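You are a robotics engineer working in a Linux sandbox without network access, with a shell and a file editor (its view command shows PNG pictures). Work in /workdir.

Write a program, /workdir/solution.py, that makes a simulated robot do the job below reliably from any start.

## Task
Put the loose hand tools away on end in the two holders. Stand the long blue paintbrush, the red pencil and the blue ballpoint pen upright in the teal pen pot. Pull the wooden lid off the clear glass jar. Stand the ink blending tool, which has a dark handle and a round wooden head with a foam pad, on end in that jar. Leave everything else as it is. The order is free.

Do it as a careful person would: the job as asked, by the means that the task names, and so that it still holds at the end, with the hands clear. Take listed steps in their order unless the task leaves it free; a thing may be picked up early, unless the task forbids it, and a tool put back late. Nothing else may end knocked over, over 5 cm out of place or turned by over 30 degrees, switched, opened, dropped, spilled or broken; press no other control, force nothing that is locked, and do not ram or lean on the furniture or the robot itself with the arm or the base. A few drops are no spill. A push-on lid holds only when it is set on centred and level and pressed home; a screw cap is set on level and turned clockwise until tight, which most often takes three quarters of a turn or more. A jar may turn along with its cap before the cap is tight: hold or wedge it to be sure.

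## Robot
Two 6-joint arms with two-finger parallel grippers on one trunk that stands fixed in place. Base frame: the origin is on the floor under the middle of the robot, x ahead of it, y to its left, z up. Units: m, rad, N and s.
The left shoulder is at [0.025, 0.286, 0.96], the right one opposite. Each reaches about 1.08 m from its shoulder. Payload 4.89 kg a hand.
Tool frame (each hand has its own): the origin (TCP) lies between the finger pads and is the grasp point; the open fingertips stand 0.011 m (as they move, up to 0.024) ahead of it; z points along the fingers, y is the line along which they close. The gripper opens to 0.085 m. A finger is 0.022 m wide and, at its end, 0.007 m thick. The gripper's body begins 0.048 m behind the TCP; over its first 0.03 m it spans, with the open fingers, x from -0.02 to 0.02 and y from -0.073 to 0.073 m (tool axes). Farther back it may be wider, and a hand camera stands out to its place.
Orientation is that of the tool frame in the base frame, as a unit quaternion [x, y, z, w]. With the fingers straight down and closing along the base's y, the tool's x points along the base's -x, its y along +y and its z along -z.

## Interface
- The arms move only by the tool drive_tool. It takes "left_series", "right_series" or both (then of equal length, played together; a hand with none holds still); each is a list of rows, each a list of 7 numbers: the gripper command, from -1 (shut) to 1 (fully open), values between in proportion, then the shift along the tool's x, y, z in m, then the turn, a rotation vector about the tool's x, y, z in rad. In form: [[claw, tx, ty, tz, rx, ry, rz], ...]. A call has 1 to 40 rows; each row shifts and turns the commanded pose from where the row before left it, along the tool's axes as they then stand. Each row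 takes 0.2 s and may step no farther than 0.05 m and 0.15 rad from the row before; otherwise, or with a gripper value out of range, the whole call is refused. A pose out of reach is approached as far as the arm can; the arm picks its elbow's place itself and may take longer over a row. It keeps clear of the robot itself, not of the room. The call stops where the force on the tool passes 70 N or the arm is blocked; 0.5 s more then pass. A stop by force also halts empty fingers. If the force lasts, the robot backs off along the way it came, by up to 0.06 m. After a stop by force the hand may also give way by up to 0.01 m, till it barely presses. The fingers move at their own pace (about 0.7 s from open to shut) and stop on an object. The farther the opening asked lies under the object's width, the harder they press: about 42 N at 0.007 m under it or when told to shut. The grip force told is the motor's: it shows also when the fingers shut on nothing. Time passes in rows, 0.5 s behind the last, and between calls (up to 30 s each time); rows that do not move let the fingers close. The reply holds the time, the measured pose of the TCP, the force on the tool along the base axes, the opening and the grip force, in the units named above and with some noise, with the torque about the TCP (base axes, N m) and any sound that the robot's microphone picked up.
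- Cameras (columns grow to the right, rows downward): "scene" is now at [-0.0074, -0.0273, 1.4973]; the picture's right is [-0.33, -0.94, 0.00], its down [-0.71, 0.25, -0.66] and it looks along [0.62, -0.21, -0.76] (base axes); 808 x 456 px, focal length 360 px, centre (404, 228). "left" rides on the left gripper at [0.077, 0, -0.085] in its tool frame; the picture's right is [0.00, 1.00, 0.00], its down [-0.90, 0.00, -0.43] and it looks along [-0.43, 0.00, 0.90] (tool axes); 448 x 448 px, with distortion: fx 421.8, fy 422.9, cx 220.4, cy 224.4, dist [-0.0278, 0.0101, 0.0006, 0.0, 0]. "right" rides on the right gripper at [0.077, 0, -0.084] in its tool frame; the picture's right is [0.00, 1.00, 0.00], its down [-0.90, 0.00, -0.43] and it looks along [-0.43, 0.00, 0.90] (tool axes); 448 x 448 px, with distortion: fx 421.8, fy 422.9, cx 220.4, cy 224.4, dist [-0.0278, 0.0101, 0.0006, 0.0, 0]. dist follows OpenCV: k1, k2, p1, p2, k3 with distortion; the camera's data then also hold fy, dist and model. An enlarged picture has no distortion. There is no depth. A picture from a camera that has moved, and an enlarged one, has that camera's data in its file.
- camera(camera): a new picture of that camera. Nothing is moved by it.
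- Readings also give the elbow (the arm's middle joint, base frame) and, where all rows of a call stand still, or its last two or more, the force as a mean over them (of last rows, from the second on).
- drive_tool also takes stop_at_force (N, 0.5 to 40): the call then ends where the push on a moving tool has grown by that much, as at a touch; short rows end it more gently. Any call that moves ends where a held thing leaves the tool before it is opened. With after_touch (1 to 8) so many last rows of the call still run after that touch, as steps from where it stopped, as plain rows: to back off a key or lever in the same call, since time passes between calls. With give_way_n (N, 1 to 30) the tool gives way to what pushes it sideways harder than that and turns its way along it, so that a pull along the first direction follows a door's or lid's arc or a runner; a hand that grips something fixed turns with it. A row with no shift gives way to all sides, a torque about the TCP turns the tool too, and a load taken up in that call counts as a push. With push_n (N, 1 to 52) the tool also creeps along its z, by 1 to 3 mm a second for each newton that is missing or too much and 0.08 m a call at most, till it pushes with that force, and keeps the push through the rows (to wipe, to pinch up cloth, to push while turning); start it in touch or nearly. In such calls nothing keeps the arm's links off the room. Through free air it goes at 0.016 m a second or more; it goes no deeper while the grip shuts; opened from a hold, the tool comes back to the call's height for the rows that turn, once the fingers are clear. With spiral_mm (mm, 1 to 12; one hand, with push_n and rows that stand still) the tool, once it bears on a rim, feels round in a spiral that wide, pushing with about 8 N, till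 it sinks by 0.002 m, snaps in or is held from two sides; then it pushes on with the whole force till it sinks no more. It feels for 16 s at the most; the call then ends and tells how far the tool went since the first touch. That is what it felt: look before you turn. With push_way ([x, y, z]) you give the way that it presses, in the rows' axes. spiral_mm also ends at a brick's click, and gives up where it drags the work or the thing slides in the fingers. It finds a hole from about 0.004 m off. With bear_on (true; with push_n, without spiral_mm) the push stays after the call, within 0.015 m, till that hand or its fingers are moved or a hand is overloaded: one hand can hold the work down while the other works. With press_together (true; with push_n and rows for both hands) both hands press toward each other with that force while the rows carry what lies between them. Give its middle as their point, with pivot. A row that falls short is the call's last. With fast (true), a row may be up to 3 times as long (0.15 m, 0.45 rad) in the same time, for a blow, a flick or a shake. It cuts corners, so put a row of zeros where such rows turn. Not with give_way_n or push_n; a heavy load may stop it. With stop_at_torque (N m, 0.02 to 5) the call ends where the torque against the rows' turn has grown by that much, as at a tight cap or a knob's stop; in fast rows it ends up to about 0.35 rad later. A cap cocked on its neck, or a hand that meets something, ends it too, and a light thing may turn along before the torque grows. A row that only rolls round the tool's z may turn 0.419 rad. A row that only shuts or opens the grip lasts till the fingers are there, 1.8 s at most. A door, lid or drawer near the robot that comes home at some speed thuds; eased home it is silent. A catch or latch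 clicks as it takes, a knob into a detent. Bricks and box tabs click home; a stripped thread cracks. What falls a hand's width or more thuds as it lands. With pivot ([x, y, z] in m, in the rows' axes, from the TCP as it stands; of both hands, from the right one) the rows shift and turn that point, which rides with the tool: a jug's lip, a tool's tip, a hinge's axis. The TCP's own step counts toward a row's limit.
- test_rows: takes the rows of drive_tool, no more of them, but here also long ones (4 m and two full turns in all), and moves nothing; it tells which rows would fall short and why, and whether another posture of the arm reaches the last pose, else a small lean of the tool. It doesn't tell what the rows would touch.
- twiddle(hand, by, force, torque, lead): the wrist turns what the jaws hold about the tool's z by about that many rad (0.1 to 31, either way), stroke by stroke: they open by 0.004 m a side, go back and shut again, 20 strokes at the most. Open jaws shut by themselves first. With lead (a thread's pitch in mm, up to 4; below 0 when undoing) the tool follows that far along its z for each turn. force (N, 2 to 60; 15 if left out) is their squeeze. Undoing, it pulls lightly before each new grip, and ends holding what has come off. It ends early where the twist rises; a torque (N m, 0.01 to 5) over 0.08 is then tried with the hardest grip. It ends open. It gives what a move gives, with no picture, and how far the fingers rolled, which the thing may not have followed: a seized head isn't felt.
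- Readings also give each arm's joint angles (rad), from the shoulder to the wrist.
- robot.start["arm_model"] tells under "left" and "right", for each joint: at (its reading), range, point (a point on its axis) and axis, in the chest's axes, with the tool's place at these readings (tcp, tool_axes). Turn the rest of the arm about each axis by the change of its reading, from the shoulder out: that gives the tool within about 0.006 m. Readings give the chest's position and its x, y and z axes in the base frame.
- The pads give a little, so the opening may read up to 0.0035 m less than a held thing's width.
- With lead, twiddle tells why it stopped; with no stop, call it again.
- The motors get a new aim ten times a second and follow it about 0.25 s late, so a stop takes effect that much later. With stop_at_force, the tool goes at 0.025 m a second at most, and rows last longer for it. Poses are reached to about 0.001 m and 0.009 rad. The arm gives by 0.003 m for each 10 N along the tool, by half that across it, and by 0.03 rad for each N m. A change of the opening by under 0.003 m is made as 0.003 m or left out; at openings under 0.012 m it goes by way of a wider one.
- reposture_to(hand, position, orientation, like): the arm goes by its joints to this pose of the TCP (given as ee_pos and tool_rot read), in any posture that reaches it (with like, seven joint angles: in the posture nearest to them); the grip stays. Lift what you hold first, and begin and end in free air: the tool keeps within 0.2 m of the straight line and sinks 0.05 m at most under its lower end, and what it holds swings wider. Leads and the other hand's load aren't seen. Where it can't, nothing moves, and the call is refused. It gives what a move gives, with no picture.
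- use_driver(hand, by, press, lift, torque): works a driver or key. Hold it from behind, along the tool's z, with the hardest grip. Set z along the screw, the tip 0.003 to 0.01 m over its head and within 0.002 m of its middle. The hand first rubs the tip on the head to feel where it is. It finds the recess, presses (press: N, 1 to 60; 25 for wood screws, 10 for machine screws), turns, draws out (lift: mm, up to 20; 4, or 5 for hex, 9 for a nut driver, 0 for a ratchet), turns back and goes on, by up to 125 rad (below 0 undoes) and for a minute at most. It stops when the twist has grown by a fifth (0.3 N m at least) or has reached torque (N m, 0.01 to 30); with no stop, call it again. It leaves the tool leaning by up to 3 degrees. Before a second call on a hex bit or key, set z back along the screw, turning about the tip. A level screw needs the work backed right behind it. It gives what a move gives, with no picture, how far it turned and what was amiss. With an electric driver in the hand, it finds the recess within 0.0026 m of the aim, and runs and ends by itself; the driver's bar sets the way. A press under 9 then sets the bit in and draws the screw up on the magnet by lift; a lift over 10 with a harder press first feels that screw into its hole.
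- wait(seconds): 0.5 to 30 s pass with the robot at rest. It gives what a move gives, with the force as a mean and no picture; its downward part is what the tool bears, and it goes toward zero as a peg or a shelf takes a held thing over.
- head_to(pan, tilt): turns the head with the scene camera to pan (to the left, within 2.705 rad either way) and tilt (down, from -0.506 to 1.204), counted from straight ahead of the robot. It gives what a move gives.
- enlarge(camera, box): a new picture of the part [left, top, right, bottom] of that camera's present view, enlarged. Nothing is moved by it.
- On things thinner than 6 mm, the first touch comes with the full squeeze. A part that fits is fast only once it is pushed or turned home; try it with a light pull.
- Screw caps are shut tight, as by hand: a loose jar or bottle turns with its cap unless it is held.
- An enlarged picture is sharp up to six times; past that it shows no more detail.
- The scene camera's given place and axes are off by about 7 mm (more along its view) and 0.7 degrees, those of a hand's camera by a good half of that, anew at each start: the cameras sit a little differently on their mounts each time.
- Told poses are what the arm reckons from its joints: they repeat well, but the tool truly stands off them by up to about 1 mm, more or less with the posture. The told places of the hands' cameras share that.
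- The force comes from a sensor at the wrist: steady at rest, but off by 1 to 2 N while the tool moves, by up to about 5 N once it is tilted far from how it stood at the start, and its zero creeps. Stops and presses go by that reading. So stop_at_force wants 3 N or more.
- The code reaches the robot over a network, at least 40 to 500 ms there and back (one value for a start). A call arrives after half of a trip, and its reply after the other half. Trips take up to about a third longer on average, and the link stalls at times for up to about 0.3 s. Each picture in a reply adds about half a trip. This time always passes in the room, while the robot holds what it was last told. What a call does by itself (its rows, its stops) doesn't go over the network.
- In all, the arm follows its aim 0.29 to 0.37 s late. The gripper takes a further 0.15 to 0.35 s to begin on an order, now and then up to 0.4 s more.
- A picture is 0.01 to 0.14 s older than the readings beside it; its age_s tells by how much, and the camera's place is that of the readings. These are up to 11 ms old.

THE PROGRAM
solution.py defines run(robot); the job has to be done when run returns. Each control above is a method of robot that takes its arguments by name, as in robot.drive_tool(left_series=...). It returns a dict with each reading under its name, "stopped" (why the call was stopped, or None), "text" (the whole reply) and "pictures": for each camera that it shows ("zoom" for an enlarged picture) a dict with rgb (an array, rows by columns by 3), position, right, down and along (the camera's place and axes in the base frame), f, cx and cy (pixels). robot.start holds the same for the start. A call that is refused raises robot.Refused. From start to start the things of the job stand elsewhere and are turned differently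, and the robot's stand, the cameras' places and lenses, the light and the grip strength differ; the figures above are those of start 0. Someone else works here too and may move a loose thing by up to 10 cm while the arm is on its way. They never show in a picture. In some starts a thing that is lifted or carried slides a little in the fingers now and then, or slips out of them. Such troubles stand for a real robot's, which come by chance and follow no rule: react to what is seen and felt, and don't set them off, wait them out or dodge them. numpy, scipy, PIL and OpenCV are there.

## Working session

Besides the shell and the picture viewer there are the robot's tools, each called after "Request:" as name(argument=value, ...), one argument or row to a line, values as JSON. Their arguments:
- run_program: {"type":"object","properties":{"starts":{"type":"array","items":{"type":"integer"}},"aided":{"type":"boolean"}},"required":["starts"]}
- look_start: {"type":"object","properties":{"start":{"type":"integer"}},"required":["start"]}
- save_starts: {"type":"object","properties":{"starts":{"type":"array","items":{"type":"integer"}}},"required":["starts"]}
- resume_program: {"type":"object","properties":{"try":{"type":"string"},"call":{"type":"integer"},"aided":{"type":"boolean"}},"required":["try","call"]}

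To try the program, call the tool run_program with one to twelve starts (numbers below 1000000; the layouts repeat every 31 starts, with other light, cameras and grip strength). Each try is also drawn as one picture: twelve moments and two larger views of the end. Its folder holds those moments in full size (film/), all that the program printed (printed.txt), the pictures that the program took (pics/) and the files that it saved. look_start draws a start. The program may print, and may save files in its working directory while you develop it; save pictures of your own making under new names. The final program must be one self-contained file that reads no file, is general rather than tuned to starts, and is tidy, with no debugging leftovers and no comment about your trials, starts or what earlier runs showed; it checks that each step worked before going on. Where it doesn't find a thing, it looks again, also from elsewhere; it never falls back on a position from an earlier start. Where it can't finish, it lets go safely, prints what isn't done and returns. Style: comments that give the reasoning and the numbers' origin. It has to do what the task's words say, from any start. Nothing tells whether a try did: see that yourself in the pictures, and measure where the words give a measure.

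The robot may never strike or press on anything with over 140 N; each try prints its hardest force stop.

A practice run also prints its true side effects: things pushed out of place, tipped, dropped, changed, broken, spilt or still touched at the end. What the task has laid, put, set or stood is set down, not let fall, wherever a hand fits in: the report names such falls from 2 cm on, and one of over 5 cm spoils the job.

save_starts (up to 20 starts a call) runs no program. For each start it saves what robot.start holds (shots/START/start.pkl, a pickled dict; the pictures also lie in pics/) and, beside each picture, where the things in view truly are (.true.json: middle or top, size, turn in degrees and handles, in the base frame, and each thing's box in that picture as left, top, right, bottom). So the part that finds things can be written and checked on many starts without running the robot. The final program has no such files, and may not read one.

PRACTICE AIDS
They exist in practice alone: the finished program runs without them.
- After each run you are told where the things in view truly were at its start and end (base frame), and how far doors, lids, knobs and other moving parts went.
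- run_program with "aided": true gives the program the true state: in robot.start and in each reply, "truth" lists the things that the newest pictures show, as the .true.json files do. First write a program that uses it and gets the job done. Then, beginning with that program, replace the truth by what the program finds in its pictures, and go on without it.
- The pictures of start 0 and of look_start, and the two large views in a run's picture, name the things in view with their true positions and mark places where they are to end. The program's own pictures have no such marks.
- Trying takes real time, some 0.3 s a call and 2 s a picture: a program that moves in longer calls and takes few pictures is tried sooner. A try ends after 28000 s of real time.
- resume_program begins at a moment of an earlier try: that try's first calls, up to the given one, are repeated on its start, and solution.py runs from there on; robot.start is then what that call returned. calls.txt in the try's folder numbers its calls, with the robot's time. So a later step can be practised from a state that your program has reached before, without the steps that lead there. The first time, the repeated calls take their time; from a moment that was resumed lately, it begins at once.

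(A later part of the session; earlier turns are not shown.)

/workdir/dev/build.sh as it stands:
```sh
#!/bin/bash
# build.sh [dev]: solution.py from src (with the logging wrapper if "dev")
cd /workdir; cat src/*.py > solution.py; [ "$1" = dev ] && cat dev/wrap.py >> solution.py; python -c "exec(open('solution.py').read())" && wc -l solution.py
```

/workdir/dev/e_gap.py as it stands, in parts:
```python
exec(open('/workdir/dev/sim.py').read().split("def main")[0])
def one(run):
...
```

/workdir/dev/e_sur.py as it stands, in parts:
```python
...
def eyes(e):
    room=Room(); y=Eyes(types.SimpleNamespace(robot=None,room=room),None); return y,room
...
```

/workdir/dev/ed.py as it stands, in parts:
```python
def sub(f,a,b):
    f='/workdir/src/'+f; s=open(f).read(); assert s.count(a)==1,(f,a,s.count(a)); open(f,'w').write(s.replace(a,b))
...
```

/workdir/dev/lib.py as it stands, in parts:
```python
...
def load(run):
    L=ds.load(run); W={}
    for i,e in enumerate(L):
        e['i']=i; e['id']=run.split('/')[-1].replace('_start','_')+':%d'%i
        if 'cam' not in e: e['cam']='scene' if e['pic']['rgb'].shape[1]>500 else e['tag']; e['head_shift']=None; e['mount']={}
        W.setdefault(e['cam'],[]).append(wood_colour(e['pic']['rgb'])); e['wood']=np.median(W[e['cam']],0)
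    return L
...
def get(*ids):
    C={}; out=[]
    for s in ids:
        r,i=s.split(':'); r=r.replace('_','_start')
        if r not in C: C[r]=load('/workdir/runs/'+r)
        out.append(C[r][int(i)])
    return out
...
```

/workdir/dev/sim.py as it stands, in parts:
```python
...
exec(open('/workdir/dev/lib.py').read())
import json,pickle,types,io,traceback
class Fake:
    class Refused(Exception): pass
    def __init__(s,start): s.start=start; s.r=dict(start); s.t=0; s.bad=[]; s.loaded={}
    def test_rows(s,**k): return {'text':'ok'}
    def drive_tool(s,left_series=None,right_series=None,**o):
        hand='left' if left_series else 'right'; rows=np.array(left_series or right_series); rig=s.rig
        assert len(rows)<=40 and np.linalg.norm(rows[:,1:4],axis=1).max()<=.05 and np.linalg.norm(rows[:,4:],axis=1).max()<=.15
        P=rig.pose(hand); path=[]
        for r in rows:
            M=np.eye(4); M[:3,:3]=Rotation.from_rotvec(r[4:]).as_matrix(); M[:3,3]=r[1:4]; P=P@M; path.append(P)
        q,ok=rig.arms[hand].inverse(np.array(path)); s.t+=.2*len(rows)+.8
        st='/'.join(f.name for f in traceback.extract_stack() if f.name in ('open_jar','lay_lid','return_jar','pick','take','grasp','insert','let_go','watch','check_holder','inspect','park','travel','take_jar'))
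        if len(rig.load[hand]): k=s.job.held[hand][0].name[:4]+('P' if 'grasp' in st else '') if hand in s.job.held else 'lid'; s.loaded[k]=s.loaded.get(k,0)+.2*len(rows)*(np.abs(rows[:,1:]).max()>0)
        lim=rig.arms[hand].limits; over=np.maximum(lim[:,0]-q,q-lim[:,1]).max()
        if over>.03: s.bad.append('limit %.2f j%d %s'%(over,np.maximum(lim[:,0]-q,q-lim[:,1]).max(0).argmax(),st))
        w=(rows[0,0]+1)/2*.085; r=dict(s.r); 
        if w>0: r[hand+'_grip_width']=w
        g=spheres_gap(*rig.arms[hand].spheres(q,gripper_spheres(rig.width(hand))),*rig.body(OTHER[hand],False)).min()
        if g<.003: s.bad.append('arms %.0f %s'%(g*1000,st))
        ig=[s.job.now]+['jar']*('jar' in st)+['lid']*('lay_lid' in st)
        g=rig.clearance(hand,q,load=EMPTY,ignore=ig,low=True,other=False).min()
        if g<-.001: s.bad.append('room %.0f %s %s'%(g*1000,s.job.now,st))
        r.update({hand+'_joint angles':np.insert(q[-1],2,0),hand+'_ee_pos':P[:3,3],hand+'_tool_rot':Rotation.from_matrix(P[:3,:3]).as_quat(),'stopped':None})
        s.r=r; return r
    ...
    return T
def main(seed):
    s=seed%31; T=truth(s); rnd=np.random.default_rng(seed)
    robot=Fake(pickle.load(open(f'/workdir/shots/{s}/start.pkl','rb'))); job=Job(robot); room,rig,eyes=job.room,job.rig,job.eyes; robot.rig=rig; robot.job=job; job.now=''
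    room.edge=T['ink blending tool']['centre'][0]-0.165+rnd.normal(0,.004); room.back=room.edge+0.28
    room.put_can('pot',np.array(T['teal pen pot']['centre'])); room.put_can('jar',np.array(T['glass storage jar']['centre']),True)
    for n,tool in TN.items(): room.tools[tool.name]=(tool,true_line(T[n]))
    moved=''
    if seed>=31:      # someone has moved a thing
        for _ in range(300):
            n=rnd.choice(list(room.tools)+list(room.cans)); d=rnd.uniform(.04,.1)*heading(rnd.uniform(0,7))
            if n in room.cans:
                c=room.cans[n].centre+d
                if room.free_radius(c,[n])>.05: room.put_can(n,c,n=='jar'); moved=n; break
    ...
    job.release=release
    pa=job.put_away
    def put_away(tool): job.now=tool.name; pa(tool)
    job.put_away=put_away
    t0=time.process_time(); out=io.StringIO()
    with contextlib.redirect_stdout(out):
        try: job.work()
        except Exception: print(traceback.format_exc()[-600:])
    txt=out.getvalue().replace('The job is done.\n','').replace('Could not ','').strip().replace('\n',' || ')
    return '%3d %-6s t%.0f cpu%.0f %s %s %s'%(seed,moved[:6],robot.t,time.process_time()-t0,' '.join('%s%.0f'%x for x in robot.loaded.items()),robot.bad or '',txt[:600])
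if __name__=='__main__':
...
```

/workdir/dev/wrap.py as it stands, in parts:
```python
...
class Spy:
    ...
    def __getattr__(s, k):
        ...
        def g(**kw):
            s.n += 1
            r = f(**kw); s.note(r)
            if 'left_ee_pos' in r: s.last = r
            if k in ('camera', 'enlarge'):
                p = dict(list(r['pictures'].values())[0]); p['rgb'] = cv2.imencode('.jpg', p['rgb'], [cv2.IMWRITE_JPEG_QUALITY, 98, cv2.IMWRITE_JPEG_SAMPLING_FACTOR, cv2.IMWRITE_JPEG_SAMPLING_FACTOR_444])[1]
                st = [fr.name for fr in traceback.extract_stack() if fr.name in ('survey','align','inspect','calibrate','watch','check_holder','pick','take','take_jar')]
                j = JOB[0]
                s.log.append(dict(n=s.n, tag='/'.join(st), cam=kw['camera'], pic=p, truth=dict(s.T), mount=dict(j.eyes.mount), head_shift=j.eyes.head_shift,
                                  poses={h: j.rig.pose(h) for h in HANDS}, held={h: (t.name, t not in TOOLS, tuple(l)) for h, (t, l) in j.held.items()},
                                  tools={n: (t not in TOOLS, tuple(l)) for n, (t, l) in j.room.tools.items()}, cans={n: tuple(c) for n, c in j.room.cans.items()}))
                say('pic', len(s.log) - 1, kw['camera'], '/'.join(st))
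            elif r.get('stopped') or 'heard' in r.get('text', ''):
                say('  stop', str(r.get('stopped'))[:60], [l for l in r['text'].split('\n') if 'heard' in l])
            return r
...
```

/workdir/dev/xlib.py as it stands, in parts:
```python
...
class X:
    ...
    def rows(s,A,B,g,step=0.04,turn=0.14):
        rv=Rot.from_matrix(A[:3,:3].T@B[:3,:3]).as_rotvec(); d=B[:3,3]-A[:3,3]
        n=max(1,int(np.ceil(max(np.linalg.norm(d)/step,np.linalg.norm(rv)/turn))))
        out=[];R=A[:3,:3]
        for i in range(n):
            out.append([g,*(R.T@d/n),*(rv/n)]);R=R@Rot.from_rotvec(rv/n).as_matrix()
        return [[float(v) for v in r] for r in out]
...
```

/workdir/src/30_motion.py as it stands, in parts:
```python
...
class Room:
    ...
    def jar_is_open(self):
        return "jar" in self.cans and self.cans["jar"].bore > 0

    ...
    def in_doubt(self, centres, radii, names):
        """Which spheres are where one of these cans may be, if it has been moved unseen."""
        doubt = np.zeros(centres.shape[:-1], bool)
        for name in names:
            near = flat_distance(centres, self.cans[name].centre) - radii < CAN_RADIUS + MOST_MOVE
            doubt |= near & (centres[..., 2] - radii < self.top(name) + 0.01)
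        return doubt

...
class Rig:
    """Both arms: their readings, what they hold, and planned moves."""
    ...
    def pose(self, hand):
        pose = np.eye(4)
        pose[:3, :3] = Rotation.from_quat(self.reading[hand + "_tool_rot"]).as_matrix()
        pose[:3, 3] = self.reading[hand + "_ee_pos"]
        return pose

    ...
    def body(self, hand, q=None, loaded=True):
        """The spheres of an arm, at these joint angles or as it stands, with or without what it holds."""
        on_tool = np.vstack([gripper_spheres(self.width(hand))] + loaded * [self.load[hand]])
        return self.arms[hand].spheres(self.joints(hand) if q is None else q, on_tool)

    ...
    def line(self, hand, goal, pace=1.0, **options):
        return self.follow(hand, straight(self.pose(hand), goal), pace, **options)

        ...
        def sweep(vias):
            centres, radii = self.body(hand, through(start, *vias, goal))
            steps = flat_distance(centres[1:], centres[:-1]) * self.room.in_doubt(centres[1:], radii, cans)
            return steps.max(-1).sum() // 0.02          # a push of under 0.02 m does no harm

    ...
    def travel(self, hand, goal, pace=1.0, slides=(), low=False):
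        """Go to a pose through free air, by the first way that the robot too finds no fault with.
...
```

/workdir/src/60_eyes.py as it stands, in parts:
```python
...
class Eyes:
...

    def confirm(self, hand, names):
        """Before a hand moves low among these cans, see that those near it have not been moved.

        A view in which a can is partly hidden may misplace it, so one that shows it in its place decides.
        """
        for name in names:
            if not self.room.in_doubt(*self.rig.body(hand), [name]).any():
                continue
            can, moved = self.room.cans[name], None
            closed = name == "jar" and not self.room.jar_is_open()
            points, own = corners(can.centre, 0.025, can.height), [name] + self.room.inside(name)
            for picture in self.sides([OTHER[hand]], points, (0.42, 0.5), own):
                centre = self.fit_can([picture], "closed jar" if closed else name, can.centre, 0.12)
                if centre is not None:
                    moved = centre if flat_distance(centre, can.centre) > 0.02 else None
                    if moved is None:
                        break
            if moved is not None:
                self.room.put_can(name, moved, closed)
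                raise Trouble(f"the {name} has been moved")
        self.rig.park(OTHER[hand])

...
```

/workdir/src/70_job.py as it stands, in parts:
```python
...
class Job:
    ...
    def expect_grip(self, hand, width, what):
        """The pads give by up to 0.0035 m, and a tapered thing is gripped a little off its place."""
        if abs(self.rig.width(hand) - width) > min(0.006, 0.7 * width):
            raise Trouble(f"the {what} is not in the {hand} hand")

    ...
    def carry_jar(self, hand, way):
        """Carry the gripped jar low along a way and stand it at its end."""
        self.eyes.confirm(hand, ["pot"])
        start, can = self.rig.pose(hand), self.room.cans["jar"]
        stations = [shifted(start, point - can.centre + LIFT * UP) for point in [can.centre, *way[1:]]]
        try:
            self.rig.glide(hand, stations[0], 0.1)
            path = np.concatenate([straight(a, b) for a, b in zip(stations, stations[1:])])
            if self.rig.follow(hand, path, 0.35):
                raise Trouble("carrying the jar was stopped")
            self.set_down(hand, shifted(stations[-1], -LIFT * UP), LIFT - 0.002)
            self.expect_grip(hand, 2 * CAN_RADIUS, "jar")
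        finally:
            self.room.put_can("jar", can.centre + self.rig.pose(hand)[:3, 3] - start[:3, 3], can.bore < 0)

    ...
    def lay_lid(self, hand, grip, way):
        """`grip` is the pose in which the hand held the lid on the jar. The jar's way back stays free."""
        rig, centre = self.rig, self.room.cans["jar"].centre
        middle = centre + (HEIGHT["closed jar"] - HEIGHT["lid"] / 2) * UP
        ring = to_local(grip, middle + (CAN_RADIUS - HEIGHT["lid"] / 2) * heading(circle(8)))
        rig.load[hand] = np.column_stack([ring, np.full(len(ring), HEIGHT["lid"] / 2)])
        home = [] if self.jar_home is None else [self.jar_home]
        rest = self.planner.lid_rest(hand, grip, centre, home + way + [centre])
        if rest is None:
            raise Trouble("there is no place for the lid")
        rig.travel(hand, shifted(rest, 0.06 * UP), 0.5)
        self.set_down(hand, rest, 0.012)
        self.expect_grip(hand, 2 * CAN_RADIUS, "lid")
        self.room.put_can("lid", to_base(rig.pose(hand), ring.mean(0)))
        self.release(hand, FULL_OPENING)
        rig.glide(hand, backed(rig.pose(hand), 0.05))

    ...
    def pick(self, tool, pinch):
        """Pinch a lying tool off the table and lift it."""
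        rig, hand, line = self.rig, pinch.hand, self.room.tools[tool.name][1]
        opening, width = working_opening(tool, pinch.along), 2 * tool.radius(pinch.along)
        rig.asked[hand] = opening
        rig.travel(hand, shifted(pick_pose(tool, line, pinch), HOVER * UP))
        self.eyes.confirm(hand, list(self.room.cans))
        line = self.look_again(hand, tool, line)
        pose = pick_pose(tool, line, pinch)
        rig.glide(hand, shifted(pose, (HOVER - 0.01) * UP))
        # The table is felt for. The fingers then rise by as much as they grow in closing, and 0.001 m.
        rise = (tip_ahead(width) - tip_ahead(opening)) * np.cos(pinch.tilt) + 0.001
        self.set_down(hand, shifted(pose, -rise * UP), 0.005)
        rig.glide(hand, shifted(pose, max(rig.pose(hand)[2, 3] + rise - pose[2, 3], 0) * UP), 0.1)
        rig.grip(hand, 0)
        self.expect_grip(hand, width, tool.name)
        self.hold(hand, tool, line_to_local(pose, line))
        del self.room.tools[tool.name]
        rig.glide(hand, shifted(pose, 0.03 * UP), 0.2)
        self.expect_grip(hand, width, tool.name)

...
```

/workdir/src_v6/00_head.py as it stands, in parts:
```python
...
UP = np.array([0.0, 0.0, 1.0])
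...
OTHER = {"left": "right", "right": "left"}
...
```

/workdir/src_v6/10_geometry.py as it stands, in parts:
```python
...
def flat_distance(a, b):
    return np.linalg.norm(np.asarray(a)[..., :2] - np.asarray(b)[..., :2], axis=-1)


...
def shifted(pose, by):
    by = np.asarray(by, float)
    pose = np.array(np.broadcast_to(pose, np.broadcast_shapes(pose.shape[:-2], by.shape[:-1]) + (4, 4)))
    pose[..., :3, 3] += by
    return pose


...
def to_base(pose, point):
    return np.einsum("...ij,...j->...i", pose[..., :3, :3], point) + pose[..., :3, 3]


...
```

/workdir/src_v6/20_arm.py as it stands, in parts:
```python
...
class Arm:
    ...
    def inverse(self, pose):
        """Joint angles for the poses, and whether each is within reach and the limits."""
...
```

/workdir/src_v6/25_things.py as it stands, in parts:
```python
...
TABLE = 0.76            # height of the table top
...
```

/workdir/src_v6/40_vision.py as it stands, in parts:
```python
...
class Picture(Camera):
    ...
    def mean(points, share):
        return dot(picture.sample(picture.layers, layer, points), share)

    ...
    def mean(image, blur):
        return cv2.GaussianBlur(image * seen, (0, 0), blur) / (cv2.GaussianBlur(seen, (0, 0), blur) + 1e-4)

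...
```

```bash
cd /workdir; export OMP_NUM_THREADS=1 OPENBLAS_NUM_THREADS=1; python - <<'E'
exec(open('/workdir/dev/ed.py').read())
sub('60_eyes.py','''    def confirm(self, hand, names):
        """Before a hand moves low among these cans, see that those near it have not been moved.
''','''    def confirm(self, hand, ignore=()):
        """Before a hand works low among the cans, see that those near it have not been moved.
''')
sub('60_eyes.py','''        for name in names:
            if not self.room.in_doubt(*self.rig.body(hand), [name]).any():
                continue
            can, moved = self.room.cans[name], None
            closed = name == "jar" and not self.room.jar_is_open()
''','''        for name, can in self.room.cans.items():
            if name in ignore or not self.room.in_doubt(*self.rig.body(hand), [name]).any():
                continue
            moved, closed = None, name == "jar" and not self.room.jar_is_open()
''')
sub('70_job.py','self.eyes.confirm(hand, ["pot"])','self.eyes.confirm(hand, ["jar"])')
sub('70_job.py','self.eyes.confirm(hand, list(self.room.cans))','self.eyes.confirm(hand)')
s=open('/workdir/dev/sim.py').read()
s=s.replace("rig.body(OTHER[hand],False)","rig.body(OTHER[hand],loaded=False)")
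s=s.replace("        lim=rig.arms[hand].limits;","""        if 'travel' in st and 'park' not in st:
            qq=np.vstack([rig.arms[hand].inverse(rig.pose(hand))[0],q]); c,rr=rig.body(hand,qq)
            sw=(flat_distance(c[1:],c[:-1])*rig.room.in_doubt(c[1:],rr,[n for n in rig.room.cans if n!='lid'])).max(-1).sum(); k=st.replace('/travel','').split('/')[-1]
            s.sweep[k]=s.sweep.get(k,0)+sw; s.guard+=bool(o)
        lim=rig.arms[hand].limits;""")
s=s.replace("s.loaded={}","s.loaded={}; s.sweep={}; s.guard=0")
s=s.replace("'take_jar'))","'take_jar','confirm'))")
s=s.replace("' '.join('%s%.0f'%x for x in robot.loaded.items())","'guard%d '%robot.guard+' '.join('%s:%.0f'%(k,v*100) for k,v in robot.sweep.items() if v>.01)")
s=s.replace("def main(seed):","def main(seed):\n    if os.environ.get('OLD'):\n        tv=Rig.travel.__dict__.get('o',Rig.travel)\n        def travel0(s,h,g,pace=1.0,slides=(),low=False): return tv(s,h,g,pace,slides,True)\n        travel0.o=tv; Rig.travel=travel0")
s=s.replace("import json,","import os,json,")
open('/workdir/dev/sim.py','w').write(s)
E
dev/build.sh; cd dev; OLD=1 python sim.py r 0 12; echo; python sim.py r 0 12
```

```text
2248 solution.py
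  0        t534 cpu23 guard0 inspect:50 open_jar:5 lay_lid:2 pick:30 grasp:6 take:39 insert:13 check_holder:18  
  1        t454 cpu18 guard0 inspect:51 open_jar:6 pick:9 grasp:24 take:18 insert:53 check_holder:14  
  2        t460 cpu17 guard0 inspect:44 open_jar:6 pick:4 grasp:6 take:71 insert:33  
  3        t525 cpu26 guard0 inspect:21 open_jar:7 pick:33 grasp:23 take:19 insert:76  
  4        t497 cpu24 guard0 inspect:46 open_jar:6 lay_lid:2 grasp:21 take:58 insert:40 check_holder:17  
  5        t528 cpu28 guard0 inspect:17 open_jar:6 lay_lid:3 pick:37 grasp:1 take:6 insert:31 check_holder:4  
  6        t535 cpu23 guard0 inspect:49 open_jar:6 lay_lid:4 pick:15 grasp:20 take:19 insert:61 check_holder:34  
  7        t477 cpu21 guard0 inspect:44 open_jar:6 pick:43 grasp:9 take:18 insert:32  
  8        t467 cpu22 guard0 inspect:48 open_jar:5 lay_lid:4 pick:28 grasp:31 take:37 insert:28 check_holder:18  
  9        t580 cpu22 guard0 inspect:29 open_jar:6 lay_lid:8 grasp:2 take:47 insert:45 check_holder:13  
 10        t453 cpu16 guard0 inspect:46 open_jar:7 lay_lid:1 take:56 insert:47  
 11        t538 cpu28 guard0 inspect:53 open_jar:6 pick:58 grasp:20 take:2 insert:37 check_holder:15  

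  0        t551 cpu25 guard7 lay_lid:2 pick:2 grasp:6 take:1 insert:3  
  1        t473 cpu21 guard6 grasp:24 insert:3  
  2        t476 cpu19 guard6 grasp:6 take:23  
  3        t546 cpu27 guard6 open_jar:2 pick:1 grasp:23 take:15 insert:5  
  4        t514 cpu21 guard7 open_jar:2 grasp:21 insert:3  
  5        t546 cpu29 guard8 pick:4 grasp:1 take:1 insert:2  
  6        t563 cpu29 guard12 inspect:2 pick:3 grasp:20 take:7 insert:7  
  7        t490 cpu30 guard6 inspect:1 open_jar:2 pick:3 grasp:9 insert:2  
  8        t494 cpu31 guard11 inspect:1 pick:2 grasp:31 insert:5  
  9        t601 cpu31 guard7 open_jar:2 grasp:2 take:4 insert:7  
 10        t468 cpu22 guard6 take:3 insert:1  
 11        t561 cpu26 guard9 inspect:1 open_jar:2 pick:2 grasp:20 take:1 insert:15  
```

```bash
cd /workdir; export OMP_NUM_THREADS=1 OPENBLAS_NUM_THREADS=1; sed -i "s/'watch','check_holder','pick'/'watch','confirm','check_holder','pick'/" dev/wrap.py; dev/build.sh dev; cd dev; nohup python sim.py r 12 62 > /tmp/sim_12_62.txt 2>&1 &
sleep 1
```

```text
2338 solution.py
```

Request:
run_program(
  starts=[410,414,389,308,250,415,416,417,418,419,420,421],
)

```text
start 410: the program ran to its end; ended at 853 s after 382 calls; force stops 0; side effects: none; picture: runs/033_start410/film.png
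truly, at the start (base frame, m): art brush middle [0.756, 0.038, 0.765], turned 175.0 degrees; teal pen pot middle [0.862, -0.036, 0.809], turned -102.0 degrees; pencil middle [0.789, 0.094, 0.764], turned -15.0 degrees; pen middle [0.78, -0.496, 0.765], turned -31.0 degrees; glass storage jar middle [0.678, -0.122, 0.807], turned -45.0 degrees; ink blending tool middle [0.794, 0.36, 0.775], turned -90.0 degrees; lid middle [0.678, -0.122, 0.857], turned -45.0 degrees
truly, at the end (base frame, m): art brush middle [0.861, -0.075, 0.876], turned -80.0 degrees; teal pen pot middle [0.862, -0.039, 0.809], turned -101.0 degrees; pencil middle [0.893, -0.04, 0.849], turned -3.0 degrees; pen middle [0.865, -0.013, 0.834], turned -93.0 degrees; glass storage jar middle [0.677, -0.122, 0.807], turned -46.0 degrees; ink blending tool middle [0.678, -0.115, 0.805], turned -111.0 degrees
truly, parts that move: bottom page margin turns from -150 (shut) to 150 (open) degrees: 0 at the start, 0 to 0 on the way, 0 at the end; lower page margin turns from -150 (shut) to 150 (open) degrees: -0 at the start, -0 to -0 on the way, -0 at the end; embossing folder lid turns from 0 (shut) to 78 (open) degrees: -0 at the start, -0 to -0 on the way, -0 at the end; press bed slides from 0 (shut) to 165 (open) mm: 0 at the start, 0 to 0 on the way, 0 at the end; press crank turns from 0 (shut) to 360 (open) degrees: 0 at the start, 0 to 0 on the way, 0 at the end
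Could not stand the pen in the pot: the pen is not where it was
The job is done.
calls 382 pics 77 real 1047 cpu 93

start 414: the program ran to its end; ended at 973 s after 442 calls; force stops 0; side effects: none; picture: runs/033_start414/film.png
truly, at the start (base frame, m): art brush middle [0.765, 0.006, 0.765], turned 88.0 degrees; teal pen pot middle [0.745, -0.177, 0.809], turned -2.0 degrees; pencil middle [0.639, -0.029, 0.764], turned 145.0 degrees; pen middle [0.613, -0.363, 0.765], turned 122.0 degrees; glass storage jar middle [0.734, -0.405, 0.807], turned -25.0 degrees; ink blending tool middle [0.744, 0.26, 0.775], turned -90.0 degrees; lid middle [0.734, -0.405, 0.857], turned -25.0 degrees; brown card offcut middle [0.869, -0.586, 0.76], turned -90.0 degrees; black rubber mallet middle [0.935, -0.541, 0.775], turned -90.0 degrees; yellow letter n sticker middle [0.945, -0.427, 0.763], turned -176.0 degrees
truly, at the end (base frame, m): art brush middle [0.743, -0.215, 0.875], turned -92.0 degrees; teal pen pot middle [0.744, -0.179, 0.809], turned -3.0 degrees; pencil middle [0.717, -0.164, 0.849], turned 147.0 degrees; pen middle [0.767, -0.165, 0.834], turned -154.0 degrees; glass storage jar middle [0.734, -0.405, 0.807], turned -25.0 degrees; ink blending tool middle [0.735, -0.395, 0.805], turned -141.0 degrees; lid middle [0.659, 0.21, 0.773], turned -64.0 degrees
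truly, parts that move: embossing folder lid turns from 0 (shut) to 78 (open) degrees: -0 at the start, -0 to -0 on the way, -0 at the end; press crank turns from 0 (shut) to 360 (open) degrees: 0 at the start, 0 to 0 on the way, 0 at the end; press bed slides from 0 (shut) to 165 (open) mm: 0 at the start, 0 to 0 on the way, 0 at the end; bottom page margin turns from -150 (shut) to 150 (open) degrees: 0 at the start, 0 to 0 on the way, 0 at the end; lower page margin turns from -150 (shut) to 150 (open) degrees: -0 at the start, -0 to -0 on the way, -0 at the end; leaf tape end turns from -70 (shut) to 70 (open) degrees: 0 at the start, 0 to 0 on the way, 0 at the end
The job is done.
calls 442 pics 84 real 1147 cpu 107

start 389: the program ran to its end; ended at 850 s after 403 calls; force stops 0; side effects: none; picture: runs/033_start389/film.png
truly, at the start (base frame, m): art brush middle [0.856, 0.248, 0.765], turned 4.0 degrees; teal pen pot middle [0.824, -0.135, 0.809], turned -66.0 degrees; pencil middle [0.681, 0.006, 0.764], turned -135.0 degrees; pen middle [0.67, -0.165, 0.765], turned 63.0 degrees; glass storage jar middle [0.842, -0.453, 0.807], turned 44.0 degrees; ink blending tool middle [0.794, 0.31, 0.775], turned -90.0 degrees; lid middle [0.842, -0.453, 0.857], turned 44.0 degrees
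truly, at the end (base frame, m): art brush middle [0.821, -0.174, 0.876], turned -82.0 degrees; teal pen pot middle [0.824, -0.139, 0.809], turned -67.0 degrees; pencil middle [0.796, -0.125, 0.849], turned 150.0 degrees; pen middle [0.835, -0.115, 0.834], turned -126.0 degrees; glass storage jar middle [0.841, -0.456, 0.807], turned 44.0 degrees; ink blending tool middle [0.843, -0.447, 0.805], turned -155.0 degrees; lid middle [0.714, -0.567, 0.773], turned 45.0 degrees
truly, parts that move: bottom page margin turns from -150 (shut) to 150 (open) degrees: 0 at the start, 0 to 0 on the way, 0 at the end; lower page margin turns from -150 (shut) to 150 (open) degrees: -0 at the start, -0 to -0 on the way, -0 at the end; leaf tape end turns from -70 (shut) to 70 (open) degrees: 0 at the start, 0 to 0 on the way, 0 at the end; embossing folder lid turns from 0 (shut) to 78 (open) degrees: -0 at the start, -0 to -0 on the way, -0 at the end; press bed slides from 0 (shut) to 165 (open) mm: 0 at the start, 0 to 0 on the way, 0 at the end
Could not put the jar back in its place: the jar is not where it was
The job is done.
calls 403 pics 80 real 1084 cpu 99

start 308: the program ran to its end; ended at 846 s after 390 calls; force stops 0; side effects: none; picture: runs/033_start308/film.png
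truly, at the start (base frame, m): art brush middle [0.842, 0.181, 0.765], turned 57.0 degrees; teal pen pot middle [0.862, -0.051, 0.809], turned 82.0 degrees; pencil middle [0.683, 0.199, 0.764], turned 50.0 degrees; pen middle [0.693, -0.295, 0.765], turned 99.0 degrees; glass storage jar middle [0.781, -0.216, 0.807], turned 101.0 degrees; ink blending tool middle [0.794, 0.36, 0.775], turned -90.0 degrees; lid middle [0.781, -0.216, 0.857], turned 101.0 degrees
truly, at the end (base frame, m): art brush middle [0.854, -0.088, 0.875], turned -115.0 degrees; teal pen pot middle [0.862, -0.054, 0.809], turned 83.0 degrees; pencil middle [0.831, -0.057, 0.849], turned -179.0 degrees; pen middle [0.877, -0.032, 0.834], turned -119.0 degrees; glass storage jar middle [0.781, -0.216, 0.807], turned 102.0 degrees; ink blending tool middle [0.784, -0.209, 0.805], turned -126.0 degrees
truly, parts that move: bottom page margin turns from -150 (shut) to 150 (open) degrees: 0 at the start, 0 to 0 on the way, 0 at the end; lower page margin turns from -150 (shut) to 150 (open) degrees: -0 at the start, -0 to -0 on the way, -0 at the end; embossing folder lid turns from 0 (shut) to 78 (open) degrees: -0 at the start, -0 to -0 on the way, -0 at the end; press bed slides from 0 (shut) to 165 (open) mm: 0 at the start, 0 to 0 on the way, 0 at the end; press crank turns from 0 (shut) to 360 (open) degrees: 0 at the start, 0 to 0 on the way, 0 at the end
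Could not stand the pencil in the pot: the pencil is not where it was
The job is done.
calls 390 pics 78 real 1054 cpu 90

start 250: the program ran to its end; ended at 884 s after 406 calls; force stops 0; side effects: none; picture: runs/033_start250/film.png
truly, at the start (base frame, m): art brush middle [0.851, 0.032, 0.765], turned -142.0 degrees; teal pen pot middle [0.925, -0.108, 0.809], turned -10.0 degrees; pencil middle [0.753, 0.205, 0.764], turned -114.0 degrees; pen middle [0.798, -0.549, 0.765], turned 53.0 degrees; glass storage jar middle [0.749, -0.158, 0.807], turned 81.0 degrees; ink blending tool middle [0.844, 0.31, 0.775], turned -90.0 degrees; lid middle [0.749, -0.158, 0.857], turned 81.0 degrees
truly, at the end (base frame, m): art brush middle [0.926, -0.147, 0.875], turned -72.0 degrees; teal pen pot middle [0.924, -0.11, 0.809], turned -10.0 degrees; pencil middle [0.95, -0.093, 0.849], turned 34.0 degrees; pen middle [0.913, -0.085, 0.834], turned -62.0 degrees; glass storage jar middle [0.748, -0.158, 0.807], turned 81.0 degrees; ink blending tool middle [0.749, -0.148, 0.805], turned -124.0 degrees
truly, parts that move: bottom page margin turns from -150 (shut) to 150 (open) degrees: 0 at the start, 0 to 0 on the way, 0 at the end; lower page margin turns from -150 (shut) to 150 (open) degrees: -0 at the start, -0 to -0 on the way, -0 at the end; embossing folder lid turns from 0 (shut) to 78 (open) degrees: -0 at the start, -0 to -0 on the way, -0 at the end; press bed slides from 0 (shut) to 165 (open) mm: 0 at the start, 0 to 0 on the way, 0 at the end; press crank turns from 0 (shut) to 360 (open) degrees: 0 at the start, 0 to 0 on the way, 0 at the end
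The job is done.
calls 406 pics 76 real 1051 cpu 85

start 415: the program ran to its end; ended at 746 s after 381 calls; force stops 0; side effects: none; picture: runs/033_start415/film.png
truly, at the start (base frame, m): art brush middle [0.841, 0.173, 0.765], turned -60.0 degrees; teal pen pot middle [0.714, 0.019, 0.809], turned 169.0 degrees; pencil middle [0.638, 0.249, 0.764], turned 90.0 degrees; pen middle [0.754, -0.338, 0.765], turned -6.0 degrees; glass storage jar middle [0.773, -0.124, 0.807], turned -157.0 degrees; ink blending tool middle [0.794, 0.36, 0.775], turned -90.0 degrees; lid middle [0.773, -0.124, 0.857], turned -157.0 degrees
truly, at the end (base frame, m): art brush middle [0.696, 0.053, 0.876], turned 116.0 degrees; teal pen pot middle [0.712, 0.022, 0.809], turned 169.0 degrees; pencil middle [0.697, -0.005, 0.849], turned -117.0 degrees; pen middle [0.735, 0.007, 0.834], turned 158.0 degrees; glass storage jar middle [0.773, -0.124, 0.807], turned -157.0 degrees; ink blending tool middle [0.777, -0.116, 0.805], turned -126.0 degrees; lid middle [0.707, -0.241, 0.773], turned -157.0 degrees
truly, parts that move: bottom page margin turns from -150 (shut) to 150 (open) degrees: 0 at the start, 0 to 0 on the way, 0 at the end; press crank turns from 0 (shut) to 360 (open) degrees: 0 at the start, 0 to 0 on the way, 0 at the end; embossing folder lid turns from 0 (shut) to 78 (open) degrees: -0 at the start, -0 to -0 on the way, -0 at the end; press bed slides from 0 (shut) to 165 (open) mm: 0 at the start, 0 to 0 on the way, 0 at the end; lower page margin turns from -150 (shut) to 150 (open) degrees: -0 at the start, -0 to -0 on the way, -0 at the end
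Could not stand the paintbrush in the pot: the paintbrush is not in the left hand
The job is done.
calls 381 pics 75 real 971 cpu 88

start 416: the program ran to its end; ended at 956 s after 405 calls; force stops 0; side effects: none; picture: runs/033_start416/film.png
truly, at the start (base frame, m): art brush middle [0.752, 0.244, 0.765], turned 3.0 degrees; teal pen pot middle [0.835, 0.028, 0.809], turned 173.0 degrees; pencil middle [0.815, 0.142, 0.764], turned -1.0 degrees; pen middle [0.82, -0.255, 0.765], turned -56.0 degrees; glass storage jar middle [0.671, -0.309, 0.807], turned -99.0 degrees; ink blending tool middle [0.794, 0.31, 0.775], turned -90.0 degrees; lid middle [0.671, -0.309, 0.857], turned -99.0 degrees
truly, at the end (base frame, m): art brush middle [0.835, 0.064, 0.876], turned 89.0 degrees; teal pen pot middle [0.835, 0.03, 0.809], turned 173.0 degrees; pencil middle [0.866, 0.031, 0.849], turned -4.0 degrees; pen middle [0.833, 0.005, 0.834], turned 90.0 degrees; glass storage jar middle [0.668, -0.31, 0.807], turned -100.0 degrees; ink blending tool middle [0.671, -0.31, 0.805], turned 144.0 degrees
truly, parts that move: bottom page margin turns from -150 (shut) to 150 (open) degrees: 0 at the start, 0 to 0 on the way, 0 at the end; lower page margin turns from -150 (shut) to 150 (open) degrees: -0 at the start, -0 to -0 on the way, -0 at the end; embossing folder lid turns from 0 (shut) to 78 (open) degrees: -0 at the start, -0 to -0 on the way, -0 at the end; press bed slides from 0 (shut) to 165 (open) mm: 0 at the start, 0 to 0 on the way, 0 at the end; press crank turns from 0 (shut) to 360 (open) degrees: 0 at the start, 0 to 0 on the way, 0 at the end
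Could not stand the pen in the pot: the pen is not in the right hand
The job is done.
calls 405 pics 79 real 1161 cpu 100

start 417: the program ran to its end; ended at 904 s after 370 calls; force stops 0; side effects: none; picture: runs/033_start417/film.png
truly, at the start (base frame, m): art brush middle [0.866, 0.201, 0.765], turned -65.0 degrees; teal pen pot middle [0.916, -0.147, 0.809], turned 79.0 degrees; pencil middle [0.775, 0.201, 0.764], turned 87.0 degrees; pen middle [0.822, -0.367, 0.765], turned -91.0 degrees; glass storage jar middle [0.735, -0.163, 0.807], turned -142.0 degrees; ink blending tool middle [0.844, 0.36, 0.775], turned -90.0 degrees; lid middle [0.735, -0.163, 0.857], turned -142.0 degrees
truly, at the end (base frame, m): art brush middle [0.913, -0.183, 0.876], turned -90.0 degrees; teal pen pot middle [0.914, -0.149, 0.809], turned 80.0 degrees; pencil middle [0.941, -0.133, 0.849], turned 35.0 degrees; pen middle [0.892, -0.136, 0.834], turned -31.0 degrees; glass storage jar middle [0.734, -0.163, 0.807], turned -142.0 degrees; ink blending tool middle [0.736, -0.166, 0.805], turned -171.0 degrees
truly, parts that move: bottom page margin turns from -150 (shut) to 150 (open) degrees: 0 at the start, 0 to 0 on the way, 0 at the end; lower page margin turns from -150 (shut) to 150 (open) degrees: -0 at the start, -0 to -0 on the way, -0 at the end; embossing folder lid turns from 0 (shut) to 78 (open) degrees: -0 at the start, -0 to -0 on the way, -0 at the end; press bed slides from 0 (shut) to 165 (open) mm: 0 at the start, 0 to 0 on the way, 0 at the end; press crank turns from 0 (shut) to 360 (open) degrees: 0 at the start, 0 to 0 on the way, 0 at the end; dotted tape end turns from -70 (shut) to 70 (open) degrees: -0 at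 the start, -0 to -0 on the way, -0 at the end
Could not stand the paintbrush in the pot: the paintbrush is not where it was
The job is done.
calls 370 pics 75 real 1058 cpu 89

start 418: the program ran to its end; ended at 1064 s after 470 calls; force stops 0; side effects: none; picture: runs/033_start418/film.png
truly, at the start (base frame, m): art brush middle [0.73, 0.073, 0.765], turned 113.0 degrees; teal pen pot middle [0.826, -0.096, 0.809], turned -81.0 degrees; pencil middle [0.685, -0.09, 0.764], turned 26.0 degrees; pen middle [0.668, -0.348, 0.765], turned -74.0 degrees; glass storage jar middle [0.808, -0.327, 0.807], turned -40.0 degrees; ink blending tool middle [0.744, 0.31, 0.775], turned -90.0 degrees; lid middle [0.808, -0.327, 0.857], turned -40.0 degrees
truly, at the end (base frame, m): art brush middle [0.826, -0.135, 0.876], turned -84.0 degrees; teal pen pot middle [0.826, -0.101, 0.809], turned -82.0 degrees; pencil middle [0.799, -0.086, 0.849], turned 151.0 degrees; pen middle [0.849, -0.087, 0.834], turned -153.0 degrees; glass storage jar middle [0.808, -0.327, 0.807], turned -40.0 degrees; ink blending tool middle [0.803, -0.315, 0.805], turned -140.0 degrees; lid middle [0.78, -0.51, 0.773], turned -43.0 degrees
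truly, parts that move: press crank turns from 0 (shut) to 360 (open) degrees: 0 at the start, 0 to 0 on the way, 0 at the end; embossing folder lid turns from 0 (shut) to 78 (open) degrees: -0 at the start, -0 to -0 on the way, -0 at the end; bottom page margin turns from -150 (shut) to 150 (open) degrees: 0 at the start, 0 to 0 on the way, 0 at the end; lower page margin turns from -150 (shut) to 150 (open) degrees: -0 at the start, -0 to -0 on the way, -0 at the end; press bed slides from 0 (shut) to 165 (open) mm: 0 at the start, 0 to 0 on the way, 0 at the end
Could not put the jar back in its place: the right hand did not get round the jar
Could not stand the pen in the pot: the left arm was stopped: stopped in row 10 (left hand): the held thing left the tool; the commanded pose is now the measured one
The job is done.
calls 470 pics 88 real 1264 cpu 108

start 419: the program ran to its end; ended at 862 s after 392 calls; force stops 0; side effects: none; picture: runs/033_start419/film.png
truly, at the start (base frame, m): art brush middle [0.632, -0.003, 0.765], turned 54.0 degrees; teal pen pot middle [0.78, -0.255, 0.809], turned 154.0 degrees; pencil middle [0.826, -0.09, 0.764], turned -89.0 degrees; pen middle [0.638, -0.29, 0.765], turned -80.0 degrees; glass storage jar middle [0.695, -0.454, 0.807], turned -103.0 degrees; ink blending tool middle [0.744, 0.26, 0.775], turned -90.0 degrees; lid middle [0.695, -0.454, 0.857], turned -103.0 degrees
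truly, at the end (base frame, m): art brush middle [0.779, -0.294, 0.876], turned -88.0 degrees; teal pen pot middle [0.781, -0.259, 0.809], turned 153.0 degrees; pencil middle [0.749, -0.259, 0.849], turned 177.0 degrees; pen middle [0.791, -0.233, 0.834], turned -125.0 degrees; glass storage jar middle [0.697, -0.455, 0.807], turned -103.0 degrees; ink blending tool middle [0.696, -0.453, 0.805], turned 174.0 degrees
truly, parts that move: embossing folder lid turns from 0 (shut) to 78 (open) degrees: -0 at the start, -0 to -0 on the way, -0 at the end; press bed slides from 0 (shut) to 165 (open) mm: 0 at the start, 0 to 0 on the way, 0 at the end; press crank turns from 0 (shut) to 360 (open) degrees: 0 at the start, 0 to 0 on the way, 0 at the end; bottom page margin turns from -150 (shut) to 150 (open) degrees: 0 at the start, 0 to 0 on the way, 0 at the end; lower page margin turns from -150 (shut) to 150 (open) degrees: -0 at the start, -0 to -0 on the way, -0 at the end
The job is done.
calls 392 pics 78 real 1067 cpu 93

start 420: the program ran to its end; ended at 852 s after 386 calls; force stops 0; side effects: none; picture: runs/033_start420/film.png
truly, at the start (base frame, m): art brush middle [0.856, 0.248, 0.765], turned 4.0 degrees; teal pen pot middle [0.824, -0.135, 0.809], turned -66.0 degrees; pencil middle [0.681, 0.006, 0.764], turned -135.0 degrees; pen middle [0.67, -0.165, 0.765], turned 63.0 degrees; glass storage jar middle [0.842, -0.453, 0.807], turned 44.0 degrees; ink blending tool middle [0.794, 0.31, 0.775], turned -90.0 degrees; lid middle [0.842, -0.453, 0.857], turned 44.0 degrees
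truly, at the end (base frame, m): art brush middle [0.822, -0.172, 0.876], turned -91.0 degrees; teal pen pot middle [0.824, -0.137, 0.809], turned -66.0 degrees; pencil middle [0.799, -0.119, 0.849], turned 148.0 degrees; pen middle [0.823, -0.13, 0.822], turned -58.0 degrees; glass storage jar middle [0.841, -0.455, 0.807], turned 45.0 degrees; ink blending tool middle [0.847, -0.45, 0.805], turned -154.0 degrees; lid middle [0.718, -0.569, 0.773], turned 45.0 degrees
truly, parts that move: press crank turns from 0 (shut) to 360 (open) degrees: 0 at the start, 0 to 0 on the way, 0 at the end; bottom page margin turns from -150 (shut) to 150 (open) degrees: 0 at the start, 0 to 0 on the way, 0 at the end; lower page margin turns from -150 (shut) to 150 (open) degrees: -0 at the start, -0 to -0 on the way, -0 at the end; leaf tape end turns from -70 (shut) to 70 (open) degrees: 0 at the start, 0 to 0 on the way, 0 at the end; embossing folder lid turns from 0 (shut) to 78 (open) degrees: -0 at the start, -0 to -0 on the way, -0 at the end; press bed slides from 0 (shut) to 165 (open) mm: 0 at the start, 0 to 0 on the way, 0 at the end
The job is done.
calls 386 pics 75 real 1061 cpu 94

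start 421: the program ran to its end; ended at 796 s after 379 calls; force stops 0; side effects: none; picture: runs/033_start421/film.png
truly, at the start (base frame, m): art brush middle [0.757, 0.112, 0.765], turned 95.0 degrees; teal pen pot middle [0.769, -0.139, 0.809], turned -82.0 degrees; pencil middle [0.672, 0.116, 0.764], turned -96.0 degrees; pen middle [0.75, -0.59, 0.765], turned -144.0 degrees; glass storage jar middle [0.797, -0.431, 0.807], turned -117.0 degrees; ink blending tool middle [0.744, 0.26, 0.775], turned -90.0 degrees; lid middle [0.797, -0.431, 0.857], turned -117.0 degrees
truly, at the end (base frame, m): art brush middle [0.769, -0.176, 0.876], turned -92.0 degrees; teal pen pot middle [0.769, -0.142, 0.809], turned -83.0 degrees; pencil middle [0.742, -0.126, 0.849], turned 150.0 degrees; pen middle [0.783, -0.119, 0.834], turned -123.0 degrees; glass storage jar middle [0.797, -0.434, 0.807], turned -117.0 degrees; ink blending tool middle [0.795, -0.432, 0.805], turned 143.0 degrees; lid middle [0.658, -0.509, 0.773], turned -117.0 degrees
truly, parts that move: embossing folder lid turns from 0 (shut) to 78 (open) degrees: -0 at the start, -0 to -0 on the way, -0 at the end; press bed slides from 0 (shut) to 165 (open) mm: 0 at the start, 0 to 0 on the way, 0 at the end; press crank turns from 0 (shut) to 360 (open) degrees: 0 at the start, 0 to 0 on the way, 0 at the end; bottom page margin turns from -150 (shut) to 150 (open) degrees: 0 at the start, 0 to 0 on the way, 0 at the end; lower page margin turns from -150 (shut) to 150 (open) degrees: -0 at the start, -0 to -0 on the way, -0 at the end; leaf tape end turns from -70 (shut) to 70 (open) degrees: 0 at the start, 0 to 0 on the way, 0 at the end
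The job is done.
calls 379 pics 75 real 994 cpu 101
```

```bash
cd /workdir; grep -v -E "^ *[0-9]+ +[a-z ]{0,7} t[0-9]+ cpu[0-9]+ guard[0-9]+( [a-z_]+:[0-9]+)* *$" /tmp/sim_12_62.txt; wc -l /tmp/sim_12_62.txt; for r in runs/033*; do echo -n "${r#runs/033_start}: "; grep -A1 "confirm" $r/trace.txt | grep "can " | awk '{printf "%s:%s%s ", $1,$4,$5}'; echo; done; cat dev/why.py; python dev/why.py 033 | cut -c1-140
```

```text
 36 pencil t597 cpu23 guard9 pick:4 grasp:23 take:2 insert:4 ['laid ink blending tool'] 
 44 ink bl t583 cpu26 guard10 pick:9 grasp:54 take:1 insert:5  stand the ink blending tool in the jar: no hand can take the ink blending tool || stand the ink blending tool in the jar: no hand can take the ink blending tool || stand the ink blending tool in the jar: no hand can take the ink blending tool
 59 pot    t602 cpu24 guard9 inspect:1 open_jar:2 pick:3 grasp:13 insert:4 let_go:12 ['laid pen'] 
50 /tmp/sim_12_62.txt
250: 165:pot[0.95] 
308: 166:pot[0.86] 231:jar[0.9] 317:pot[0.61] 
389: 269:pot[0.72] 
410: 165:pot[0.86] 310:pot[0.77] 
414: 188:pot[0.88] 298:pot[0.76] 301:jar[0.73] 369:pot[0.62] 
415: 
416: 228:jar[0.9] 266:jar[0.72] 332:pot[0.71] 
417: 
418: 280:jar[0.7] 328:jar[0.88] 396:pot[0.77] 
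419: 249:pot[0.85] 252:jar[0.61] 255:jar[0.87] 320:pot[0.79] 
420: 253:pot[0.75] 
421: 109:pot[0.66] 
import sys,glob
n=int(sys.argv[2]) if len(sys.argv)>2 else 6
for run in sorted(glob.glob('/workdir/runs/'+sys.argv[1]+'*')):
    L=open(run+'/trace.txt').read().split('\n')
    for i,l in enumerate(L):
        if 'TROUBLE' in l and 'TROUBLE' not in L[i-1]:
            print('==',run.split('/')[-1])
            for x in [x for x in L[max(0,i-2*n):i+1] if 'force on the tool' not in x][-n-1:]: print('  ',x[:150])
== 033_start308
   288   621 pic 56 right inspect
   288   621   tools pencil 0.97  0.3s
   290   627   handover pencil right @0.065 t0.0 f1 [0.7155 0.1118 0.82  ] slant 0.55 roll 0.0 5.0s
   290   627 PICK pencil 
   293   638 pic 57 right pick
   293   638   again pencil 0.0  moved [-10.    8.1   0. ]
   293   638 TROUBLE in pick the pencil is not where it was
== 033_start389
    96   182   tools pencil 1.0  | paintb 0.95  | pen 0.94  | ink bl 0.91  4.4s
    96   182 RETURN_JAR
    99   191 pic 26 left inspect
    99   191   can jar [0.9] [0.7097 0.1309]  reach 0.2
   104   199 pic 27 right take_jar
   104   199   can jar [0.25] None  reach 0.03
   104   199 TROUBLE in return_jar the jar is not where it was
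== 033_start410
   221   475 pic 46 right inspect
   221   475   tools pen 0.98  0.3s
   223   479   handover pen right @0.048 t0.0 f-1 [ 0.692  -0.4505  0.8483] slant 0.85 roll 4.7 2.4s
   223   479 PICK pen 
   226   485 pic 47 right pick
   226   485   again pen 0.0  moved [ 6.2 10.3  0. ]
   226   485 TROUBLE in pick the pen is not where it was
== 033_start415
   161   297   handover paintbrush left @0.085 t0.0 f1 [0.826  0.2075 0.8199] slant -0.85 roll 3.1 2.5s
   161   297 PICK paintbrush 
   164   303 pic 37 left pick
   164   303   again paintbrush 0.96  moved [0.1 0.  0. ]
   167   310   feel left True short [ 0.3 -0.3  5.6] last 10 F [0.1 0.7 1.3]
   169   313   grip left 0.000 -> 0.0000
   169   313 TROUBLE in pick the paintbrush is not in the left hand
== 033_start416
   228   522 pic 46 left pick/confirm
   228   522   can jar [0.9] [ 0.668  -0.3104]  reach 0.12
   231   527 pic 47 right pick
   231   527   again pen 0.97  moved [0.8 0.5 0. ]
   234   535   feel right True short [ 0.5 -0.4  5.5] last 10 F [-0.3  0.3  1.2]
   236   539   grip right 0.000 -> 0.0000
   236   539 TROUBLE in pick the pen is not in the right hand
== 033_start417
   158   366 pic 36 right inspect
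   158   366   tools paintb 0.99  | pencil 0.97  1.4s
   160   373   handover paintbrush left @0.085 t0.0 f1 [0.834  0.1633 0.8514] slant 0.55 roll 0.0 1.6s
   160   373 PICK paintbrush 
   163   380 pic 37 left pick
   163   380   again paintbrush 0.0  moved [10.8  5.2  0. ]
   163   380 TROUBLE in pick the paintbrush is not where it was
== 033_start418
   103   213   can jar [0.83] [0.6558 0.0554]  reach 0.03
   105   220   feel right True short [ 0.5  0.1 18.8] last 32 F [-0.3  0.2  0.9]
   108   228   feel right True short [ 0.3 -0.3 18.7] last 32 F [-0.3  0.1  0.4]
   111   235   feel right True short [ 0.1  0.2 19. ] last 32 F [-0.5  0.6  1.6]
   114   243   feel right True short [ 0.3  0.1 18.8] last 32 F [-0.4  0.3  0.7]
   117   251   feel right True short [-0.1 -0.2 18.4] last 32 F [-0.7  1.4  1.7]
   118   253 TROUBLE in return_jar the right hand did not get round the jar
== 033_start418
   291   645 TAKE pen  
   296   659   feel left False short [ 1.   0.8 -0.1] last 5 F [0.8 0.5 1. ]
   297   661   grip left 0.000 -> 0.0096
   298   663   grip right 0.033 -> 0.0339
   301   669 INSERT left
   303   672   stop stopped in row 10 (left hand): the held thing left the tool; ['heard: thud']
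   303   672 TROUBLE in insert the left arm was stopped: stopped in row 10 (left hand): the held thing left the tool; the commanded pose is 
```

```bash
cd /workdir; export OMP_NUM_THREADS=1 OPENBLAS_NUM_THREADS=1; cp -r src src_v7; python - <<'E'
exec(open('/workdir/dev/ed.py').read())
sub('70_job.py','''            self.expect_grip(hand, width, tool.name)
        except Trouble:
            rig.line(hand, plan.above, 0.2)''','''            self.expect_grip(hand, width, tool.name)
            self.eyes.confirm(hand)         # the bare table would feel the same as the holder's floor
        except Trouble:
            rig.line(hand, plan.above, 0.2)''')
sub('70_job.py','rig.travel(hand, shifted(rest, 0.06 * UP), 0.5)','rig.travel(hand, shifted(rest, 0.06 * UP), 0.5, low=True)')
s=open('/workdir/dev/sim.py').read()
s=s.replace("        lim=rig.arms[hand].limits;","""        if len(rig.load[hand]) and np.abs(rows[:,1:]).max()>0 and os.environ.get('LOAD'):
            k=(s.job.held[hand][0].name[:4]+('P' if 'take' not in st and 'insert' not in st else '')) if hand in s.job.held else 'lid'
            for P_ in path:
                c=to_base(P_,rig.load[hand][:,:3]); s.log.append((k,c[:,0].mean()-rig.room.edge,c[:,0].min()-rig.room.edge,c[:,2].min()-TABLE,flat_distance(c[0],rig.room.cans['jar' if 'ink' in k else 'pot'].centre)))
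        lim=rig.arms[hand].limits;""",1)
s=s.replace("s.guard=0","s.guard=0; s.log=[]")
s=s.replace("    txt=out.getvalue()","    if os.environ.get('LOAD'): pickle.dump(robot.log,open('/tmp/load_%d.pkl'%seed,'wb'))\n    txt=out.getvalue()")
open('/workdir/dev/sim.py','w').write(s)
E
cd dev; rm -f /tmp/load_*.pkl; LOAD=1 python sim.py r 0 31 | cut -c1-120 > /tmp/s.txt; grep -c . /tmp/s.txt;  grep -E "\[|\|\||stand" /tmp/s.txt; cat > loadstat.py <<'E'
import glob,pickle,numpy as np
F=glob.glob('/tmp/load_*.pkl'); L=[e for f in F for e in pickle.load(open(f,'rb'))]
for k in sorted({e[0] for e in L}):
    a=np.array([e[1:] for e in L if e[0]==k]); a=a[a[:,3]>.03]
    print('%-6s s/run %.1f  mid-edge pct5/25/50 %s  <8cm %.0f%%  height 50/90 %s'%(k,len(a)*.2/len(F),np.percentile(a[:,0],[5,25,50]).round(3),100*np.mean(a[:,0]<.08),np.percentile(a[:,2],[50,90]).round(3)))
E
python loadstat.py
```

```text
31
ink    s/run 5.0  mid-edge pct5/25/50 [0.097 0.106 0.143]  <8cm 2%  height 50/90 [0.148 0.195]
ink P  s/run 5.3  mid-edge pct5/25/50 [0.102 0.131 0.155]  <8cm 0%  height 50/90 [0.051 0.067]
lid    s/run 5.7  mid-edge pct5/25/50 [0.08 0.08 0.12]  <8cm 10%  height 50/90 [0.108 0.149]
pain   s/run 9.1  mid-edge pct5/25/50 [0.074 0.162 0.205]  <8cm 7%  height 50/90 [0.144 0.216]
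painP  s/run 3.4  mid-edge pct5/25/50 [0.071 0.158 0.201]  <8cm 6%  height 50/90 [0.036 0.068]
pen    s/run 5.8  mid-edge pct5/25/50 [0.05  0.099 0.127]  <8cm 20%  height 50/90 [0.238 0.339]
penP   s/run 4.1  mid-edge pct5/25/50 [0.044 0.061 0.101]  <8cm 35%  height 50/90 [0.035 0.058]
penc   s/run 7.7  mid-edge pct5/25/50 [0.052 0.101 0.132]  <8cm 15%  height 50/90 [0.259 0.381]
pencP  s/run 3.6  mid-edge pct5/25/50 [0.043 0.067 0.095]  <8cm 36%  height 50/90 [0.034 0.084]
```

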